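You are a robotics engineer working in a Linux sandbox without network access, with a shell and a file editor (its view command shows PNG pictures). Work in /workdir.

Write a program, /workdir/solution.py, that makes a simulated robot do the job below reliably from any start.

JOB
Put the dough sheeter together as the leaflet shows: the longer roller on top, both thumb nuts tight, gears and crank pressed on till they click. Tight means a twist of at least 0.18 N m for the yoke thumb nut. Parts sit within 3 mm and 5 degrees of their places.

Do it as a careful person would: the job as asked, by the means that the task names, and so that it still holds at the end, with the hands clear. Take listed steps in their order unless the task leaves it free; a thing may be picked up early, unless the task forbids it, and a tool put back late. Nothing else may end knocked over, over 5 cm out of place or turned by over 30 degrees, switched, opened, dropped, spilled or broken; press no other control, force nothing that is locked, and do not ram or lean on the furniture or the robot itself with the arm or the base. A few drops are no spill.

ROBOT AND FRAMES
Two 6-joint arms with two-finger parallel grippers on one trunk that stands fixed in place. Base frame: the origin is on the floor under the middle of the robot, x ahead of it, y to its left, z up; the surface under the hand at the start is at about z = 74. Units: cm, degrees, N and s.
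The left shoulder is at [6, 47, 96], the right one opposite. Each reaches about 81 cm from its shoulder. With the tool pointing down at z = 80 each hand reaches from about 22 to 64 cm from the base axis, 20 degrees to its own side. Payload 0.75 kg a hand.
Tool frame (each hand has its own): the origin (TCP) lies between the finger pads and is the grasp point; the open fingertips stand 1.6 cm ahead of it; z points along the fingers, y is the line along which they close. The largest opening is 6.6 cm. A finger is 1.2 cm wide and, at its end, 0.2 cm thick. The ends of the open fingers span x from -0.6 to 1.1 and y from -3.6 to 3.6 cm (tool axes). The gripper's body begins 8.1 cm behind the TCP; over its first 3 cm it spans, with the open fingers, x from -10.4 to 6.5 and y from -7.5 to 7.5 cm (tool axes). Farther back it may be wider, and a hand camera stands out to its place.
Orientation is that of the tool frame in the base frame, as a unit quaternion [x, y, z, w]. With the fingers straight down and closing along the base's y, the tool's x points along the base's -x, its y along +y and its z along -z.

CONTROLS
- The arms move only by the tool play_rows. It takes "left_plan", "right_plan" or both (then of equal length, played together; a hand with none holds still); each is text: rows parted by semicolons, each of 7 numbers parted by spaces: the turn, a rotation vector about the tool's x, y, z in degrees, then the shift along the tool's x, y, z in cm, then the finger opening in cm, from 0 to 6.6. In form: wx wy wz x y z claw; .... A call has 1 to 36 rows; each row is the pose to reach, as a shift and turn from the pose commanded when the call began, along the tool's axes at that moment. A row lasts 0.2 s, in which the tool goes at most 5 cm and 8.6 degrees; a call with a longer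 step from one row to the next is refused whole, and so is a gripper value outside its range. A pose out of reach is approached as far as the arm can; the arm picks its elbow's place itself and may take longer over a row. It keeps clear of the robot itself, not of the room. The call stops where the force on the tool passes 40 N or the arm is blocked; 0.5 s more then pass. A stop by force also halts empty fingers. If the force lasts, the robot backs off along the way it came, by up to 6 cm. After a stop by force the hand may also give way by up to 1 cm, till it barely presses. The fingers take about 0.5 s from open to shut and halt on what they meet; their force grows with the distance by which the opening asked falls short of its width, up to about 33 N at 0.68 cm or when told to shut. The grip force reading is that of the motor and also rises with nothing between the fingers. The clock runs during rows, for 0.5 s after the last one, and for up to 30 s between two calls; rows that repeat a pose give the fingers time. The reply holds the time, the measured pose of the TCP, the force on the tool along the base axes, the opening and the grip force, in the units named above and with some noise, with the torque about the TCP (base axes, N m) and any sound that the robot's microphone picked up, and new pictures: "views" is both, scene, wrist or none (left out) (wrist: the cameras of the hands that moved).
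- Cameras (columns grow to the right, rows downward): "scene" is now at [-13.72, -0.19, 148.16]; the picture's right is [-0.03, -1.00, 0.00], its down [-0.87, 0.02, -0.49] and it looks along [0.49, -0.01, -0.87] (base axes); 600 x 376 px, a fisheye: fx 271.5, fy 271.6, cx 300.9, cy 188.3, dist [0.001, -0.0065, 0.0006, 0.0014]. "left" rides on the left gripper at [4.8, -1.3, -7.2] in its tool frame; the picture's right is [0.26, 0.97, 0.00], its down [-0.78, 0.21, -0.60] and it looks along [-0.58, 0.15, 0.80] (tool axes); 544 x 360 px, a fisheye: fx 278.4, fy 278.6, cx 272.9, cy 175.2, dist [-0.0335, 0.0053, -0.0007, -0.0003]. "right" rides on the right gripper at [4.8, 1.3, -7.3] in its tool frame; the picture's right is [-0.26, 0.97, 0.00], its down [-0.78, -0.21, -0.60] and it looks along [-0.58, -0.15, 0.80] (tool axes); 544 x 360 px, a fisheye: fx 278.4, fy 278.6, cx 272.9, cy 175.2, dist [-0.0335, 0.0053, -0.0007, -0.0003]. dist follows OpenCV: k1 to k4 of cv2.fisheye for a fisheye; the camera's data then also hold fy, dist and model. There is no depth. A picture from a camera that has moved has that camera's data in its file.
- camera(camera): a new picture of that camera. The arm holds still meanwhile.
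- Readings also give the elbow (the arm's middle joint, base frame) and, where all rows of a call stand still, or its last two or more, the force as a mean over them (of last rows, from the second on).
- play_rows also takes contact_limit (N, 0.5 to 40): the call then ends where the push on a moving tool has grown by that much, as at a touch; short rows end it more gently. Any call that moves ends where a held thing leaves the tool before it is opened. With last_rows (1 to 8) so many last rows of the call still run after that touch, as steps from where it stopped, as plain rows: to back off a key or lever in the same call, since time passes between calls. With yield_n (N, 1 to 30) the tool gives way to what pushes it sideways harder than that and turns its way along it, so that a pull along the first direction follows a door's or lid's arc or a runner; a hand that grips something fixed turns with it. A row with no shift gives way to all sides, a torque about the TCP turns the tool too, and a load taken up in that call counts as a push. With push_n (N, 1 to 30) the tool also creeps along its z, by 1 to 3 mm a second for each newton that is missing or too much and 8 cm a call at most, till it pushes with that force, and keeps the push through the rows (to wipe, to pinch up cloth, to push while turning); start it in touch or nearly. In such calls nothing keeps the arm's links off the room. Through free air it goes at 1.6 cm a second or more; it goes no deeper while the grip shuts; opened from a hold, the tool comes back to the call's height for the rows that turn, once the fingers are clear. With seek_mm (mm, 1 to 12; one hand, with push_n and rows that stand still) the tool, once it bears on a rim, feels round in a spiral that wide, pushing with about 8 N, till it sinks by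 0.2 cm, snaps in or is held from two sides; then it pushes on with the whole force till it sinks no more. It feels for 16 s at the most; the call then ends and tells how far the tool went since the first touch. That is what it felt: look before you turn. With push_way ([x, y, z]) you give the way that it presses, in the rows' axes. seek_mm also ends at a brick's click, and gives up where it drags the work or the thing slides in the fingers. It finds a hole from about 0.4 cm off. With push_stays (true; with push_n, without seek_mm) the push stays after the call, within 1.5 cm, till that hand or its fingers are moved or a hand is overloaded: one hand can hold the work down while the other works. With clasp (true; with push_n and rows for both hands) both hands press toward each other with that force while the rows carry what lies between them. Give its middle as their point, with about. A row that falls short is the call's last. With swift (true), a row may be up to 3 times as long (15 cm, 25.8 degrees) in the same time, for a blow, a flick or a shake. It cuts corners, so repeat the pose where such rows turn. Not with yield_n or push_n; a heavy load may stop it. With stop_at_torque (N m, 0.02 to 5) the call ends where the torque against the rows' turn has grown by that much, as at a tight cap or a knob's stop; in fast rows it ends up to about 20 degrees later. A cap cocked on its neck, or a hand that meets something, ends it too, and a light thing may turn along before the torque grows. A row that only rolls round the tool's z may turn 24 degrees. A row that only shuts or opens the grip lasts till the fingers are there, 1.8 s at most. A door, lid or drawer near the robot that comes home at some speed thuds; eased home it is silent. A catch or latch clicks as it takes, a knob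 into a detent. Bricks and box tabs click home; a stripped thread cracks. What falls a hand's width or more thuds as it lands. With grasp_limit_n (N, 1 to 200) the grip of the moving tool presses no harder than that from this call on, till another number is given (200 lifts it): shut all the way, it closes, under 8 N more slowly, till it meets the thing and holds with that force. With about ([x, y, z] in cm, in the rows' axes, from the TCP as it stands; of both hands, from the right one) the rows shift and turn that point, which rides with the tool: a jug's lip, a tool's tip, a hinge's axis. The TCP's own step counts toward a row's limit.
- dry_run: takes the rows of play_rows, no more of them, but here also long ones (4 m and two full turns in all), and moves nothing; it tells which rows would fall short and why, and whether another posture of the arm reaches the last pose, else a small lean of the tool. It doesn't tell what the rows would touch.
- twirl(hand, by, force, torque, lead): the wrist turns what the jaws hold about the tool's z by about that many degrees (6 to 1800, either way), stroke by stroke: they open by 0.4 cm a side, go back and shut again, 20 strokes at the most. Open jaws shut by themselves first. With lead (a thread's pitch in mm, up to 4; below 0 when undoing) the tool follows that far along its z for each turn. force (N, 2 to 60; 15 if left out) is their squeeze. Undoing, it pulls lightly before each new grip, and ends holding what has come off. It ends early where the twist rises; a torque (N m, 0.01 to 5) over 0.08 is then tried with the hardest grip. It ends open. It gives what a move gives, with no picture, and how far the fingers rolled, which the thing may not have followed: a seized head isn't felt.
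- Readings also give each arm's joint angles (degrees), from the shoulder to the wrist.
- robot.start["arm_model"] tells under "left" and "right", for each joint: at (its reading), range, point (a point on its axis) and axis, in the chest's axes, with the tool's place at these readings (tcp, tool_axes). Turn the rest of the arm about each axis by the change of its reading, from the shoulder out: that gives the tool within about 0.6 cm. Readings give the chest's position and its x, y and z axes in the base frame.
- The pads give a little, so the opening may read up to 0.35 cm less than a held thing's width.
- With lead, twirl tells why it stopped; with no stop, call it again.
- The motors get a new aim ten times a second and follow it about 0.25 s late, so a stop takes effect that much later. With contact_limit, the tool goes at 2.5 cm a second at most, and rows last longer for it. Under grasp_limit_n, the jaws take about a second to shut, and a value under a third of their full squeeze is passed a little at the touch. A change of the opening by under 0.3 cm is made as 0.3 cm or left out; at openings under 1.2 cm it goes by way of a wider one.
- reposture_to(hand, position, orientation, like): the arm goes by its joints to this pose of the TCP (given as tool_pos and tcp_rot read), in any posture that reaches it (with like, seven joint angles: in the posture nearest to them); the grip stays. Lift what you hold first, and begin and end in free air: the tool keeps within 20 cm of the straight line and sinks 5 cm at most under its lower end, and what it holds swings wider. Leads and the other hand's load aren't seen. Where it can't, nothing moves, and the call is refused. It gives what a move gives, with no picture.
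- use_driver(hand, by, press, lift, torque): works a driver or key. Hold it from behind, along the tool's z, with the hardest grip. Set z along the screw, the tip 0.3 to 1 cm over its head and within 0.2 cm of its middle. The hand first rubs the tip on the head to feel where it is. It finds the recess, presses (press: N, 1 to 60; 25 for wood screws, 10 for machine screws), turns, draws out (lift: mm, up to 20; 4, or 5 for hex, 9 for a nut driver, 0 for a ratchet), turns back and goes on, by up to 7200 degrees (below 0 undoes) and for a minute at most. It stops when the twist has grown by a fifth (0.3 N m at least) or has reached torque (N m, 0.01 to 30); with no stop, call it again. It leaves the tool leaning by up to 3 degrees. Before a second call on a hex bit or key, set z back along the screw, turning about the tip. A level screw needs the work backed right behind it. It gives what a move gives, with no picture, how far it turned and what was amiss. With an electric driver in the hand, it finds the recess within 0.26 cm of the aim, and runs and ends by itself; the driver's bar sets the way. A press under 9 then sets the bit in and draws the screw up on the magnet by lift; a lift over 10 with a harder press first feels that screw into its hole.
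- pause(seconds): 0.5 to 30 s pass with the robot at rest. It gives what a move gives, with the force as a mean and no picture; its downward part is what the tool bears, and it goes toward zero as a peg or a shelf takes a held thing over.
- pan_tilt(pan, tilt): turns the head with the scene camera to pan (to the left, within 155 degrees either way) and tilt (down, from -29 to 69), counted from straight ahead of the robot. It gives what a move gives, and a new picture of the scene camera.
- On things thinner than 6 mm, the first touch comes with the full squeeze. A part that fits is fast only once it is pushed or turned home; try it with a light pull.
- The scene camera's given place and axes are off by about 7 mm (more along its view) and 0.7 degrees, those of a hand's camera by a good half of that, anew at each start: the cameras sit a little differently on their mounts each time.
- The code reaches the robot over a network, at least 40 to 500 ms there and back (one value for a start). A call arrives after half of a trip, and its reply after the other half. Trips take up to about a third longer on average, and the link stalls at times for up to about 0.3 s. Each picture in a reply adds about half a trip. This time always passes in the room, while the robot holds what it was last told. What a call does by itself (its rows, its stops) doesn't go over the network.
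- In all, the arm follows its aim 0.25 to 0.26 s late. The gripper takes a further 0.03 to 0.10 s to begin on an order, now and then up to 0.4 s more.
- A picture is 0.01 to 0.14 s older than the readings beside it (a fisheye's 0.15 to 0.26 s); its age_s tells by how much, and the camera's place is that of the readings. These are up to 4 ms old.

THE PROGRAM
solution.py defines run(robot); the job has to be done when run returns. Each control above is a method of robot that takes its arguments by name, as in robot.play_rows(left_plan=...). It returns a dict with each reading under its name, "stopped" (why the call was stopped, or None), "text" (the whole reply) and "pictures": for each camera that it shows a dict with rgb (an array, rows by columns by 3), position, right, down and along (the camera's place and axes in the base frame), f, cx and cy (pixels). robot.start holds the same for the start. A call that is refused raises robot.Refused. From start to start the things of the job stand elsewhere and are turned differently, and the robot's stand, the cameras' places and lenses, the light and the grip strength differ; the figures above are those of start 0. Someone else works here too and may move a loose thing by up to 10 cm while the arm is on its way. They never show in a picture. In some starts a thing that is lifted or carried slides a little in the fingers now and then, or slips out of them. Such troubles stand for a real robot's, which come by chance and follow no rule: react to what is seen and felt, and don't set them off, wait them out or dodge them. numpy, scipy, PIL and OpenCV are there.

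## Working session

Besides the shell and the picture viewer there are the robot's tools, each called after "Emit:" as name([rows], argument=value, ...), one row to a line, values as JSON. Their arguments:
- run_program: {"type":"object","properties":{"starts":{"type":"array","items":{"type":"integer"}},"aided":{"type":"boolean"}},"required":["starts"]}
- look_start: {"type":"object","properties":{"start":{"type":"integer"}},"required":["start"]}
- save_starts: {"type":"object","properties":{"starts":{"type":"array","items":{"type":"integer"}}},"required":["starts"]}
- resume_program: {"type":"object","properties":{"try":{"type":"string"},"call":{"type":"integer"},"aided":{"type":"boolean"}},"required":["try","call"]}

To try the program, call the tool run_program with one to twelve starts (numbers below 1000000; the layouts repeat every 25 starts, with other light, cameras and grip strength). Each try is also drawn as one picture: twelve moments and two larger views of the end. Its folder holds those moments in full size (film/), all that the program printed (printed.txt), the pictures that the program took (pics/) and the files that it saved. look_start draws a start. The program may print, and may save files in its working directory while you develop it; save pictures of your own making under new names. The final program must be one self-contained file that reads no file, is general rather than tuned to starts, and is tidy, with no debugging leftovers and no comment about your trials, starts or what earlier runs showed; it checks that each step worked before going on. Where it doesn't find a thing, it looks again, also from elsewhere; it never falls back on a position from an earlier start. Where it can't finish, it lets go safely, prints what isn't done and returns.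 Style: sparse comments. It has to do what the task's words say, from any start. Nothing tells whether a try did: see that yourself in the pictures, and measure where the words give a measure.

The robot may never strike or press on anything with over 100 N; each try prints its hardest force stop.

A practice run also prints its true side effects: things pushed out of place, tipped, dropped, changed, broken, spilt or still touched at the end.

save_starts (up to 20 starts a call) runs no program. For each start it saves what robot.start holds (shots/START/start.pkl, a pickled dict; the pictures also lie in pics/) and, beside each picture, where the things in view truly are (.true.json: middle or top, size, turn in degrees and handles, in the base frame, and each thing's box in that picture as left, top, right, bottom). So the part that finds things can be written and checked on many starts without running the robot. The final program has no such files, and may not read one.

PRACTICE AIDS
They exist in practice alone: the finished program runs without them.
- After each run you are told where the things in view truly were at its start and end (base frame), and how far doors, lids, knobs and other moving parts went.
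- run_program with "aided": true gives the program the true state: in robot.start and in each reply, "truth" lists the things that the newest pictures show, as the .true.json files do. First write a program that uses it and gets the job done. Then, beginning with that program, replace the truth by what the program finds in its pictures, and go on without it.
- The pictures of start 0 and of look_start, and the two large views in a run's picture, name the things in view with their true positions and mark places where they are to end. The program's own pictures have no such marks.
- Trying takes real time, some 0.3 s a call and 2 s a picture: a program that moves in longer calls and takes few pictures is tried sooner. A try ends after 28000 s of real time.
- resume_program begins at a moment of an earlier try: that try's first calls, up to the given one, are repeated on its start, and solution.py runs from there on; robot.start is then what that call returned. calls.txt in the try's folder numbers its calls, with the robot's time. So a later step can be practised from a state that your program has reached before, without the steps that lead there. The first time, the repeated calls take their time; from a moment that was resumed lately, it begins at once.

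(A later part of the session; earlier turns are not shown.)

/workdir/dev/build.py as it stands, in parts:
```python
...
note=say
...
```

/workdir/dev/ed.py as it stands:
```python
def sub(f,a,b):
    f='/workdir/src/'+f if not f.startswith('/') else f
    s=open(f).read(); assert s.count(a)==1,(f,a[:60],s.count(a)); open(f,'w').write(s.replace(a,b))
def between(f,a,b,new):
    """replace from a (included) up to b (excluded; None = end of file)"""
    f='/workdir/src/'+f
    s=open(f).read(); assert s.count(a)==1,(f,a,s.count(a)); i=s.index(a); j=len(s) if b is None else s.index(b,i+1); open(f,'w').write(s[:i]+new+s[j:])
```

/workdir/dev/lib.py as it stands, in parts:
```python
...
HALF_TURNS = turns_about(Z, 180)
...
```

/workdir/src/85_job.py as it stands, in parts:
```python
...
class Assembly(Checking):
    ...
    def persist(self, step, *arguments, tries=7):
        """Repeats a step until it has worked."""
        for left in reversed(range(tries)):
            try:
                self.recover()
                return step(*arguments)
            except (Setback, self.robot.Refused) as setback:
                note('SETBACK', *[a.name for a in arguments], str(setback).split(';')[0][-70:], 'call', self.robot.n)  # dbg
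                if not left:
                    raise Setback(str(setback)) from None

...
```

```bash
cd /workdir; cat src/50_room.py src/55_calib.py src/65_spot.py; cat dev/build.py
```

```text
# ---------------------------------------------------------------- keeping clear

TABLE = 74.0
CLUTTER = 4.6


@dataclass
class Bulk:
    """A box, or a cylinder along its z."""
    pose: np.ndarray
    half: np.ndarray
    round: bool = False

    def at(self, T):
        return Bulk(T @ self.pose, self.half, self.round)


def crate(xs, ys, zs):
    ends = np.array([xs, ys, zs], float)
    return Bulk(shift(ends.mean(1)), np.abs(ends[:, 1] - ends[:, 0]) / 2)


def rod(radius, a, b):
    a, b = np.asarray(a, float), np.asarray(b, float)
    along = unit(b - a)
    across = unit(np.cross(along, X if abs(along[0]) < 0.9 else Y))
    return Bulk(rigid(np.column_stack([across, np.cross(along, across), along]), (a + b) / 2),
                np.array([radius, 1e3, norm(b - a) / 2]), True)


def frame_bulk():
    bulk = [crate((-6, 6), (-10, 10), (0, 1.7)), crate((-4, -3.2), (-6.6, 6.6), (0, 4.3)),
            crate((0, 7.05), (-6.6, 6.6), (-0.4, 0)).at(shift([3.2, 0, 8.9]) @ spin(Y, -14))]
    for s in SIDES:
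        ys = (s * 6.6, s * 8.2)
        bulk += [crate((-4, 4), ys, (0, SLOT_FLOOR))] + [crate((t * 1.25, t * 4), ys, (0, POST_TOP)) for t in SIDES]
        bulk += [rod(0.3, (x, s * CHEEK, 14), (x, s * CHEEK, top)) for x, top in ((-STUD, STUD_TOP), (STUD, 15.8))]
    return bulk


def leaflet_bulk():
    return [crate((-0.4, 10), (-21.3, 21.3), (-0.5, 30)).at(BOARD)]


def skin(corners, step):
    """Points on the faces of a solid, given by its corners as block() orders them."""
    c = np.reshape(corners, (2, 2, 2, 3))
    counts = [int(norm(np.diff(c, axis=k), axis=-1).max() / step) + 2 for k in range(3)]
    t = lattice(*[np.linspace(0, 1, n) for n in counts])
    t = t[((t == 0) | (t == 1)).any(1)]
    u, v, w = (np.c_[1 - t[:, k], t[:, k]] for k in range(3))
    return np.einsum('ni,nj,nk,ijkc->nc', u, v, w, c)


class Body:
    """Small balls on the hand and on what it holds, in tool axes, grouped for a quick first test."""

    def __init__(self, opening, held=None):
        balls = [(skin(block(*size), 1.0), 0.45) for size in (
            ((-1.9, 1.9), (-7.5, 7.5), (-10.2, -7.4)), ((4.3, 6.4), (-2.1, 2.1), (-9, -7.3)),
            ((1.9, 4.3), (-1.3, 1.3), (-8.9, -8.2)), ((-10.6, -5.8), (-2.2, 2.2), (-14, -9)),
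            ((-5.8, 2.4), (-2, 2), (-14, -10)), ((-3.3, 2.6), (-3.8, 3.8), (-17.5, -12.5)),
            ((-2.8, 2.9), (opening / 2 + 0.8, opening / 2 + 2.7), (-7.4, -4.2)),
            ((-2.8, 2.9), (-opening / 2 - 2.7, -opening / 2 - 0.8), (-7.4, -4.2)))]
        for side in SIDES:
            blade = finger_solids(opening, side)[0].reshape(3, 4, 3)
            for levels, step, radius in ((blade[:2], 0.4, 0.03), (blade[1:], 0.7, 0.2)):
                balls.append((skin(np.stack(levels, 1), step), radius))
        if held is not None:
            balls.append((held, 0.1))
        balls = np.vstack([np.c_[points, np.full(len(points), radius)] for points, radius in balls])
        groups = [balls]
        while len(groups) < 96:
            group = groups.pop(int(np.argmax([len(g) * np.ptp(g[:, :3], axis=0).max() for g in groups])))
            order = group[:, np.ptp(group[:, :3], axis=0).argmax()].argsort()
            groups += np.array_split(group[order], 2)
        most = max(map(len, groups))
        self.balls = np.array([np.resize(g, (most, 4)) for g in groups])
        self.centres = self.balls[..., :3].mean(1)
        self.radii = (norm(self.balls[..., :3] - self.centres[:, None], axis=2) + self.balls[..., 3]).max(1)


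@functools.lru_cache(maxsize=None)
def hand_body(opening):
    return Body(opening)


class Obstacles:
    def __init__(self, bulk):
        self.back = inverse(np.array([b.pose for b in bulk]))
        self.half = np.array([b.half for b in bulk])
        self.round = np.array([b.round for b in bulk])

    def distance(self, points, which):
        """From points (n, m, 3) to the n bulks named by which."""
        p = np.abs(carry(self.back[which], points))
        p[..., 0] = np.where(self.round[which, None], np.hypot(p[..., 0], p[..., 1]), p[..., 0])
        p -= self.half[which, None]
        return norm(np.maximum(p, 0), axis=-1) + np.minimum(p.max(-1), 0)

    def nearest(self, points):
        """From each point to the nearest bulk."""
        flat, every = points.reshape(1, -1, 3), np.arange(len(self.half))
        chunks = np.array_split(flat, flat.shape[1] * len(every) // 200000 + 1, axis=1)
        return np.concatenate([self.distance(chunk, every).min(0) for chunk in chunks]).reshape(points.shape[:-1])

    def hides(self, eye, points, grow):
        """Whether the box round any bulk, grown a little, lies between the eye and each point."""
        start = carry(self.back, eye)[:, None]
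        half = np.where(self.round[:, None], self.half[:, [0, 0, 2]], self.half)[:, None] + grow
        rate = 1 / (carry(self.back, points) - start + 1e-9)
        a, b = (-half - start) * rate, (half - start) * rate
        return (np.minimum(a, b).max(-1, initial=0) < np.maximum(a, b).min(-1, initial=1)).any(0)

    def hand_gap(self, body, tools, enough):
        gaps = np.full(len(tools), float(enough))
        for first in range(0, len(tools), 32):
            T = tools[first:first + 32]
            every = np.arange(len(self.half))
            near = every[self.distance(carry(T, -6 * Z)[None], every).min(1) < 24 + enough]
            centres = carry(T, body.centres).reshape(1, -1, 3)
            rough = self.distance(centres, near).reshape(len(near), len(T), len(body.radii)) - body.radii
            sure = (rough + 2 * body.radii).min((0, 2), initial=enough)
            which, k, group = np.nonzero(rough < sure[:, None])
            balls = body.balls[group]
            fine = self.distance(carry(T[k], balls[..., :3]), near[which]) - balls[..., 3]
            np.minimum.at(gaps, first + k, fine.min(1))
        return gaps

    def gap(self, chain, body, q, enough=3.0):
        """The least distance of hand, wrist and forearm to anything, for each posture."""
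        _, _, elbow, *_, tool = chain.links(np.reshape(q, (-1, 6)))
        spine = carry(elbow, np.linspace(0, FOREARM, 9)[:, None] * Z)
        return np.minimum(self.nearest(spine).min(1) - 4.2, self.hand_gap(body, tool, enough))


def arm_bulk(arm):
    _, upper, elbow, wrist, *_, tool = arm.chain.links(arm.q)
    return [rod(5, upper[:3, 3], elbow[:3, 3]), rod(5, elbow[:3, 3], carry(wrist, np.zeros(3))),
            crate((-11, 7), (-8, 8), (-25, 3)).at(tool)]


def joint_line(a, b):
    return np.linspace(a, b, int((np.abs(b - a) / [1.5, 1.5, 2, 4, 4, 7]).max()) + 2)


def cheapest_stops(cost, passable):
    """The cheapest way from node 0 to node 1, as pairs of nodes. Whether a leg is passable is asked only when needed."""
    for _ in range(40):
        ahead = cost[:, 1].copy()
        ahead[1] = 0
        for _ in range(4):
            ahead = np.minimum(ahead, (cost + ahead).min(1))
        if not np.isfinite(ahead[0]):
            break
        stops = [0]
        while stops[-1] != 1:
            stops.append(int((cost[stops[-1]] + ahead).argmin()))
        pairs = list(zip(stops, stops[1:]))
        blocked = next((pair for pair in pairs if not passable(*pair)), None)
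        if blocked is None:
            return pairs
        cost[blocked] = np.inf
        cost[blocked[0]] *= 1.15
        cost[:, blocked[1]] *= 1.15
    return []


def find_route(chain, body, load, obstacles, start, goal, margin, rng, toll=None):
    """Joint angles from start to goal through free air, with the gap at each.

    toll tells for points what a centimetre of the fingertips' way costs there, in seconds.
    """
    ends, tools = obstacles.gap(chain, body, [start, goal], margin + 2), chain.tool([start, goal])
    heaviest = max(LIFT_LIMIT, shoulder_torque(start, load) + 0.1)
    if ends[1] < 0:
        raise Setback('there is no room for the hand')

    def needed(q):
        away = norm((chain.tool(q)[:, None] - tools)[..., :3, 3], axis=2)
        return np.minimum(margin, (ends - 0.15 + 0.25 * np.maximum(0, away - 1)).min(1))

    def leg(a, b):
        path = joint_line(a, b)
        if b[1] < a[1] - 0.5 and shoulder_torque(path, load).max() > heaviest:
            return None
        least = needed(path)
        if (obstacles.gap(chain, body, path[::4], margin) < least[::4]).any():
            return None
        gaps = obstacles.gap(chain, body, path, margin + 2)
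        return (path, gaps) if (gaps >= least).all() else None

    def waypoints(wide):
        """Postures above the straight way, and others that draw back from its ends."""
        q = start + np.clip(rng.uniform(-0.25, 1.25, (40, 1)), 0, 1) * (goal - start)
        lift = wide * (rng.uniform(0, 25, (40, 1)) * Z + rng.normal(0, 5, (40, 3)))
        q = np.where(rng.random((40, 1)) < 0.5, chain.joints(shift(lift) @ chain.tool(q)),
                     q + wide * (rng.normal(0, 12, (40, 6)) - 20 * np.eye(6)[1]))
        up, back = rng.uniform(0, 14, (2, 12, 2, 1))
        q = np.vstack([q, *chain.joints(shift(up * Z + rng.normal(0, 3 * wide, (12, 2, 3))) @ tools @ shift(-0.7 * back * Z))])
        q = q[slack(q) > 0]
        return q[obstacles.gap(chain, body, q, margin) >= margin] if len(q) else q

    def tolls(nodes):
        tips = carry(chain.tool(np.linspace(nodes[:, None], nodes[None], 10)), TIP)
        return (norm(np.diff(tips, axis=0), axis=-1) * toll((tips[1:] + tips[:-1]) / 2)).sum(0)

    routes = []
    for wide in (0, 0.3, 0.6, 1, 1, 1.5, 1.5, 1, 2):
        nodes = np.vstack([start, goal, *(waypoints(wide) if wide else ())])
        legs = functools.lru_cache(None)(lambda i, j: leg(nodes[i], nodes[j]))
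        times = travel(nodes[:, None], nodes[None]) + 0.3
        fees = tolls(nodes) if toll else 0 * times
        pairs = cheapest_stops(times + fees, legs)
        if pairs:
            time, fee = (sum(costs[pair] for pair in pairs) for costs in (times, fees))
            routes.append((time + fee, [np.concatenate(part) for part in zip(*itertools.starmap(legs, pairs))]))
            if fee < 1.5 or len(routes) > 4:
                break
    if not routes:
        raise Setback('there is no free way for the arm')
    return min(routes, key=lambda route: route[0])[1]


# ---------------------------------------------------------------- calibration

FRAME_MIDDLE = shift(9 * Z)


def whitener(information, floor):
    """Scales a pose error to unit spread, given a fit's information and the least spread to expect."""
    covariance = 2 * np.linalg.inv(information + 1e-2 * np.eye(6)) + np.diag(np.repeat(floor, 3) ** 2)
    return np.linalg.inv(np.linalg.cholesky(covariance))


class Calibration:
    """Finds the frame's place and each arm's joint offsets, camera mount and footing from the hand cameras."""

    ARM_SPREAD = np.r_[1.2, 0.6, 0.6, 3, 3, 4, 0.35, 0.35, 0.7, 0.3, 0.3, 0.3, 0.1, 0.1, 0.1, 0.25, 0.25, 0.01]

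    def __init__(self, arms, frame):
        self.arms, self.first_guess, self.frame = arms, frame, frame
        self.spread = np.r_[1.5, 1.5, 0.1, 2.5, np.tile(self.ARM_SPREAD, 2)]
        self.x = np.zeros(len(self.spread))
        self.sightings = {arm: [] for arm in arms}
        self.mounts = {}

    def frame_of(self, x):
        return self.first_guess @ shift(x[:3]) @ spin(Z, x[3])

    def arm_of(self, x, arm):
        offsets, mount, base = x[4:].reshape(2, 3, 6)[self.arms.index(arm)]
        return offsets, arm.design_mount @ twist(mount), Chain(arm.side, arm.nominal.base @ twist(base))

    def seen_from(self, x, arm, reads):
        offsets, mount, chain = self.arm_of(x, arm)
        return inverse(chain.tool(reads + offsets) @ mount) @ self.frame_of(x) @ FRAME_MIDDLE

    def misses(self, x, arm):
        if not self.sightings[arm]:
            return np.zeros((0, 6))
        reads, seen, weights = map(np.array, zip(*self.sightings[arm]))
        return np.einsum('nij,nj->ni', weights, untwist(inverse(seen) @ self.seen_from(x, arm, reads)))

    def residuals(self, x):
        parts = [x / self.spread] + [self.misses(x, arm).ravel() for arm in self.arms]
        for arm, (fingers, weight) in self.mounts.items():
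            parts.append(weight @ untwist(inverse(fingers) @ inverse(self.arm_of(x, arm)[1])))
        return np.concatenate(parts)

    def solve(self):
        for loss in ('soft_l1', 'cauchy'):
            found = least_squares(self.residuals, self.x, x_scale=self.spread, loss=loss, f_scale=3, max_nfev=25, ftol=1e-4)
            self.x = found.x
        self.information = found.jac.T @ found.jac
        self.frame = self.frame_of(self.x)
        for arm in self.arms:
            arm.offsets, arm.mount, arm.chain = self.arm_of(self.x, arm)

    def agreeing(self, arm):
        return int((norm(self.misses(self.x, arm), axis=1) < 6).sum())

    def see_fingers(self, arm, views):
        """In the mean of many pictures only the fingers stay sharp."""
        view = views[0].copy(arm.design_mount, np.mean([v.rgb for v in views], 0).astype(np.uint8))
        shape, steps = arm.fingers(), np.arange(-1.5, 1.51, 0.15)
        moves = shift(lattice(steps[3:-3], steps[3:-3], steps) @ arm.design_mount[:3, :3].T)
        fit = max((fit_edges([view], shape, T, np.repeat([0.3, 0.4], 3), T, reaches=(6, 4, 3, 2))
                   for T in rank_moves(view, shape, EYE, moves, spread=7)), key=lambda fit: fit.support)
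        if fit.quality > 0.45:
            self.mounts[arm] = inverse(view.pose) @ fit.pose, whitener(fit.information, [0.015, 0.05])
            arm.mount = inverse(self.mounts[arm][0])

    def see_frame(self, arm, read, view, shape, others=(), wide=False):
        guesses = [self.frame]
        if wide:
            turns = np.arange(-10, 10.1, 0.8)
            moves = view.pose @ twist(lattice([0], [0], [0], turns, turns, [-5, -2.5, 0, 2.5, 5])) @ inverse(view.pose)
            guesses = rank_moves(view, shape, self.frame, moves, others)
        fit = max((fit_edges([view], shape, T, np.repeat([1.5, 4] if wide else [0.2, 0.5], 3), T @ FRAME_MIDDLE, others,
                             (7, 5, 3, 2) if wide else (3, 2)) for T in guesses), key=lambda fit: fit.support)
        if fit.quality > 0.5 and fit.support > 80:
            self.sightings[arm].append((read, inverse(view.pose) @ fit.pose @ FRAME_MIDDLE,
                                        whitener(fit.information, [0.025, 0.07])))
        return fit

    def most_telling(self, arm, postures, count):
        """Picks postures whose pictures of the frame would fix the unknowns best, at little travel."""
        reads = postures - arm.offsets
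        now = inverse(self.seen_from(self.x, arm, reads))
        A = np.stack([untwist(now @ self.seen_from(self.x + 1e-3 * step, arm, reads)) * 1e3
                      for step in np.diag(self.spread)], -1) / np.repeat([0.05, 0.2], 3)[:, None]
        information, last, chosen = np.eye(len(self.x)), arm.q, []
        for _ in range(count):
            gain = np.linalg.slogdet(np.eye(6) + A @ np.linalg.inv(information) @ A.transpose(0, 2, 1))[1]
            i = (gain - 0.35 * travel(last, postures) - 1e3 * (travel(postures[:, None], np.array([last] + chosen)).min(1) < 0.5)).argmax()
            information, last = information + A[i].T @ A[i], postures[i]
            chosen.append(last)
        return min(itertools.permutations(chosen),
                   key=lambda order: travel(np.array((arm.q,) + order[:-1]), np.array(order)).sum())


# ---------------------------------------------------------------- finding parts in a picture

# Mean and spread of redness, blueness and lightness, as logarithms and against the table's colour.
COLOURS = {'table': ((0, 0, -0.1), (0.022, 0.032, 0.3)), 'brass': ((0.15, -0.7, -0.5), (0.07, 0.25, 0.35)),
           'white': ((-0.07, 0.19, -0.1), (0.035, 0.055, 0.33)), 'black': ((-0.08, 0.24, -1.4), (0.05, 0.1, 0.35)),
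           'green': ((-0.55, 0, -0.55), (0.15, 0.08, 0.3)), 'red': ((0.9, 0.2, -1.2), (0.25, 0.12, 0.4)),
           'wood': ((0.15, -0.05, -0.6), (0.04, 0.06, 0.35))}
TABLE_TINT = 0.28, -0.84
SHINING = {'white': 0.45, 'steel': 0.3}
YAWS = turns_about(Z, 10)


def colour_shares(rgb, table):
    """How likely each pixel is of each colour; most of the pixels marked by table must show the table.

    A channel that is burnt out may be any amount brighter. Where only blue is left, white is what outshines the table
    round it; glare marks table so bright that it may hide something white.
    """
    smooth = cv2.GaussianBlur(rgb.astype(np.float32), (0, 0), 0.7)
    (red, green, blue), burnt = np.moveaxis(np.log(smooth + 8), 2, 0), np.moveaxis(smooth > 249, 2, 0)
    level = float(np.median(blue[table]))
    redness, blueness = red - 0.97 * green, blue - 1.1 * green
    for tint, usual, lost in zip((redness, blueness), TABLE_TINT, burnt):
        tint -= np.median(np.r_[tint[table & ~lost & (blue > level - 0.6) & (np.abs(tint - usual) < 0.2)], np.full(100, usual)])
    lightness = (blue - level - blueness) / 1.1
    odds = {}
    for name, (mean, spread) in COLOURS.items():
        unseen = burnt[1] * np.maximum(0, blueness - mean[1]) / 1.1
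        misses = redness - mean[0] - 0.97 * unseen, blueness - mean[1] - 1.1 * unseen, lightness - mean[2] + unseen
        misses = [np.where(lost, np.maximum(miss, 0), miss) / s for miss, lost, s in zip(misses, burnt[[0, 2, 1]], spread)]
        odds[name] = (1 + sum(miss * miss for miss in misses) / 6) ** -4.5 / float(np.prod(spread))
    chequers = np.uint8(np.indices(table.shape).sum(0) % 2 * 255)
    around = cv2.medianBlur(np.where(table & (blue > level - 0.3), rgb[..., 2], chequers), 101)
    pale, bright = burnt[1] * np.clip((blueness - 0.08) / 0.07, 0, 1), np.clip((smooth[..., 2] - around - 6) / 10, 0, 1)
    total = sum(odds.values())
    shares = {name: (1 - pale) * odd / total for name, odd in odds.items()}
    shares['white'] += pale * bright
    shares['table'] += pale * (1 - bright)
    return shares | {'steel': shares['white'] + shares['black'], 'pale': pale, 'glare': burnt[2] * pale * (1 - bright),
                     'burnt': burnt[1], 'bare': shares['table'] * np.clip(2.8 * lightness + 1.8, 0.15, 1)}


def fatten(mask, pixels):
    return cv2.dilate(mask.astype(np.uint8), np.ones((2 * pixels + 1,) * 2, np.uint8)) > 0


def paint(size, outlines):
    mask = np.zeros(size[::-1], np.uint8)
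    for pixels in outlines:
        cv2.fillConvexPoly(mask, cv2.convexHull((8 * pixels).astype(np.int32)), 1, cv2.LINE_8, 3)
    return mask


class Glance:
    """What a picture shows of the table top; free marks the pixels of it that no known part accounts for."""

    def __init__(self, view, top, scenery):
        self.view, self.top, self.free, self.scenery = view, top, top.copy(), list(scenery)
        self.shares, self.undecided = colour_shares(view.rgb, top), []

    def silhouette(self, solids, T):
        if angle_between(carry(T, solids[0].mean(0)) - self.view.eye, self.view.pose[:3, 2]) > 80:
            solids = []
        return paint(self.view.size, (self.view.pixels(carry(T, corners)) for corners in solids)) > 0

    def account_for(self, part):
        self.free &= ~fatten(self.silhouette(part.kind.shape.solids, part.pose), 3)
        self.scenery.append((part.kind.shape, part.pose))

    def shown(self, points):
        pixels = self.view.pixels(points)
        return self.view.inside(pixels) & self.view.lookup(self.top, pixels)

    def scale(self, point):
        return self.view.focal[0] / norm(point - self.view.eye)

    def clarity(self, part):
        """Pixels per cm, less for a part that is cut off."""
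        return self.scale(part.centre) * self.shown(carry(part.pose, part.kind.outline)).mean() ** 2

    def dazzle(self, part):
        """How much of a part that may shine white is burnt out."""
        mask = self.silhouette(part.kind.painted, part.pose)
        return self.shares['pale'][mask].sum() / (mask.sum() + 1) * (part.kind.colour in SHINING)

    def evidence(self, kind):
        """Its colour speaks for a part and the table's against it, but less so where it may mirror the table or a lamp."""
        bare = self.shares['bare'] - self.shares['glare'] * (kind.colour in SHINING)
        bare *= ~self.shares['burnt'] | (kind.colour != 'brass')
        return (self.shares[kind.colour] - bare * SHINING.get(kind.colour, 1)) * self.free

    def agreement(self, part):
        """How far the part's colour fills what is free of its silhouette (-1 to 1), and the sum of that."""
        mask = self.silhouette(part.kind.painted, part.pose)
        total = self.evidence(part.kind)[mask].sum()
        return total / ((mask & self.free).sum() + 0.1 * mask.sum() + 1), total

    def surround(self, part):
        """How much of what lies round the part is table."""
        mask = self.silhouette(part.kind.shape.solids, part.pose)
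        ring = fatten(mask, 3 + int(0.6 * self.scale(part.centre))) & ~fatten(mask, 2) & self.free
        return (self.shares['table'] + self.shares['wood'] * (part.kind.colour == 'steel'))[ring].sum() / (ring.sum() + 1)

    def blobs(self, colour):
        """The middles of the patches of a colour, the largest first."""
        mask = cv2.morphologyEx(((self.shares[colour] > 0.6) & self.free).astype(np.uint8), cv2.MORPH_OPEN, np.ones((3, 3)))
        _, labels, stats, middles = cv2.connectedComponentsWithStats(mask)
        for i in 1 + np.argsort(-stats[1:, cv2.CC_STAT_AREA]):
            scale = self.scale(self.view.on_level(middles[i], TABLE))
            if scale > 5.5 and self.free[labels == i].sum() > (1.2 * scale) ** 2:
                yield middles[i]

    def match(self, kind, poses, reach):
        """Slides each pose over the table to where its silhouette covers most of its colour."""
        view, evidence = self.view, self.evidence(kind)
        middles = carry(poses, np.vstack(kind.painted).mean(0))
        reach = int(reach * self.scale(middles[0])) + 1
        outlines = [view.pixels(carry(poses, corners)) for corners in kind.painted]
        scores, moved = [], []
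        for k, (T, middle) in enumerate(zip(poses, middles)):
            every = np.vstack([pixels[k] for pixels in outlines])
            corner, size = np.floor(every.min(0)), np.ptp(every, axis=0).astype(int) + 2
            window = cv2.warpAffine(evidence, np.c_[np.eye(2), reach - corner], size + 2 * reach, flags=cv2.INTER_NEAREST)
            template = paint(size, (pixels[k] - corner for pixels in outlines)).astype(np.float32)
            _, score, _, at = cv2.minMaxLoc(cv2.matchTemplate(window, template, cv2.TM_CCORR))
            scores.append(score)
            moved.append(shift(view.on_level(view.pixels(middle) + at - reach, middle[2]) - middle) @ T)
        return np.array(scores), np.array(moved)

    def guesses(self, kind, pixel, level):
        """Unlike poses of a kind that would explain the patch at a pixel."""
        found = []
        for rest in kind.rests:
            poses = YAWS @ rest
            middles = carry(poses, np.vstack(kind.painted).mean(0))
            poses = shift(self.view.on_level(pixel, level + middles[0, 2]) - middles) @ poses
            scores, poses = self.match(kind, self.match(kind, poses, 0.6 * kind.shape.radius)[1], 0.4)
            peaks = (scores >= np.roll(scores, 1)) & (scores >= np.roll(scores, -1))
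            found += zip(scores[peaks], poses[peaks])
        found.sort(key=lambda guess: -guess[0])
        unlike = []
        for score, T in found:
            if score > 0.7 * found[0][0] and len(unlike) < 8 and not any(kind.alike(T, other) for other in unlike):
                unlike.append(T)
        return unlike

    def refine(self, kind, T):
        about = shift(carry(T, kind.shape.centre))
        if kind.colour == 'steel':
            axes = about @ spin(Z, np.degrees(np.arctan2(T[1, 2], T[0, 2])))
            steps = lattice(np.arange(-3, 3.1, 0.25), np.arange(-2, 2.1, 0.2), [0], [0], [0], np.arange(-6, 6.1, 2))
            starts = rank_moves(self.view, kind.shape, T, axes @ twist(steps) @ inverse(axes), self.scenery, keep=2)
        else:
            starts = [T]
        return max((fit_edges([self.view], kind.shape, T, [0.3, 0.3, 0.01, 0.15, 0.15, 6], about, self.scenery, (5, 3, 2))
                    for T in starts), key=lambda fit: fit.quality)

    def best(self, candidates, favourite=None):
        """The part that colour and edges bear out best, of some pairs of kind and pose; None if none will do."""
        judged = []
        for kind, T in candidates:
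            fit = self.refine(kind, T)
            part = Part(kind, fit.pose)
            judged.append((part, fit.quality, *self.agreement(part)))
        most = max((max(total, 3 * self.scale(part.centre) ** 2) for part, *_, total in judged), default=1)

        def merit(entry):
            part, quality, _, total = entry
            same = favourite is not None and favourite.matches(part)
            return quality + total / most + 0.06 * part.kind.upright(part.pose) + 0.08 * same

        judged.sort(key=merit, reverse=True)
        self.judged = [(e[0], round(merit(e), 2), round(e[1], 2), round(float(e[2]), 2), round(float(self.surround(e[0])), 2)) for e in judged[:4]]  # dbg
        for part, quality, agreement, _ in judged[:1]:
            part.clarity = self.clarity(part) * quality
            known, dazzle = favourite is not None and favourite.matches(part), self.dazzle(part)
            enough = np.interp(quality, [0.55, 0.62, 0.7], [0.3 if known or part.kind.shape.radius > 6 else 0.45, 0.1, 0.1 - 0.25 * known])
            if (quality > 0.5 - 0.08 * known - 0.12 * dazzle and agreement > enough - 0.5 * dazzle
                    and (known or (part.clarity > 2.2 and self.surround(part) > 0.55))):
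                return part

    def find(self, pixel, kinds, favourite=None):
        if kinds[0].colour == 'steel':
            return self.roller(pixel, kinds, favourite)
        known = [(favourite.kind, favourite.pose)] if favourite else []
        return self.best([(kind, T) for kind in kinds for T in self.guesses(kind, pixel, TABLE)] + known, favourite)

    def roller(self, pixel, kinds, favourite):
        """A roller at a patch of steel. Wood beside it puts it on its rest, and its shaft tells which it is."""
        found = self.best([(favourite.kind, favourite.pose)] if favourite
                          else [(kinds[0], T) for T in self.guesses(kinds[0], pixel, TABLE + 0.4)[:2]], favourite)
        if found is None:
            return None
        view, T = self.view, found.pose
        along, across = T[:3, 2], np.cross(Z, T[:3, 2])
        middle = T[:3, 3]
        beside = [view.pixels(middle + np.arange(-4, 4.1)[:, None] * along + side * across - 1.2 * Z) for side in (-2.8, 2.8)]
        raised = max(view.lookup(self.shares['wood'], pixels).mean() for pixels in beside) > 0.5
        T = (shift(view.on_level(view.pixels(middle), TABLE + 1.8 + 0.78 * raised))
             @ spin(Z, np.degrees(np.arctan2(along[1], along[0]))) @ spin(Y, 90))
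        found.pose = self.refine(found.kind, T).pose
        ends = [self.shaft_end(found, side) for side in SIDES]
        self.ends = np.round(ends, 1)  # dbg
        told = [(kind, found.pose @ spin(Y, 180 * (ends[1] > ends[0]))) for kind in kinds
                if abs(max(ends) - np.vstack(kind.shape.solids)[:, 2].max()) < 0.55 and min(ends) < JOURNAL + 0.9]
        if not told and not favourite:
            self.account_for(found)
            self.undecided.append(found)
            return None
        part = self.best(told or [(found.kind, found.pose)], favourite)
        if part:
            part.certain = favourite is not None and favourite.matches(part) and (favourite.certain or bool(told))
        return part

    def shaft_end(self, roller, side):
        """How far from a roller's middle its shaft ends on one side; 0 unless it stands out against the table."""
        view, T, steps = self.view, roller.pose, np.arange(JOURNAL, 13.5, 0.1)
        axis = T[:3, 3] + side * steps[:, None] * T[:3, 2]
        across = unit(np.cross(axis[0] - view.eye, T[:3, 2]))
        middle, beside = (view.pixels(axis[:, None] + offsets[:, None] * across)
                          for offsets in (np.arange(-0.36, 0.37, 0.06), np.array([-1.1, 1.1])))
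        end = np.r_[0, np.cumsum(view.lookup(self.shares['steel'], middle).max(1)[:-1] - 0.5)].argmax()
        stretch = slice(min(end + 9, 36))
        open_table = self.top & ~self.silhouette(roller.kind.shape.solids[:1], T)
        plain = (view.inside(middle[stretch]).all() and view.lookup(open_table, middle[stretch]).all()
                 and view.lookup(self.shares['steel'], beside[stretch]).mean() < 0.2)
        aslant = abs(1 / np.tan(np.radians(angle_between(axis[end] - view.eye, T[:3, 2]))))
        return (steps[end] - 0.45 * aslant) * (plain and aslant < 2 and norm(middle[-1, 6] - middle[0, 6]) > 16)
import glob,sys
src=''.join(open(f).read() for f in sorted(glob.glob('/workdir/src/*.py')))
open('/workdir/dev/lib.py','w').write(src+'''
def say(*a): print(*[np.round(x,2) if isinstance(x,(float,np.floating)) else x for x in a],flush=True)
def dbg(*a,**k): pass
def spy(*a,**k): pass
log_view=keep=spy
note=say
''')
if 'final' in sys.argv:
    src=''.join(l for l in src.splitlines(True) if not l.rstrip().endswith('# dbg'))
    open('/workdir/solution.py','w').write(src)
print(len(src.splitlines()),'lines')
```

```bash
cd /workdir/dev; cat > /tmp/e.py <<'EOF'
from ed import *
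sub('85_job.py','''        """Repeats a step until it has worked."""''','''        """Repeats a step until it has worked. A picture or plan that cannot be worked out counts as a setback too."""''')
sub('85_job.py',"except (Setback, self.robot.Refused) as setback:","except (Setback, self.robot.Refused, ValueError, LookupError, cv2.error) as setback:")
sub('85_job.py',"                if not left:\n","                isinstance(setback, Setback) or note('ODD', __import__('traceback').format_exc()[-600:])  # dbg\n                if not left:\n")
EOF
PYTHONPATH=. python /tmp/e.py; cd ..; python dev/build.py final; python dev/lint.py; grep -c "" solution.py; grep -n "dbg\|say(\|note(" solution.py | grep -v "self.note\|def note"; cp solution.py tmp/final_v2.py
```

```text
3005 lines
local unused pin _side 1343
3005 lines 149998 chars
3005
```

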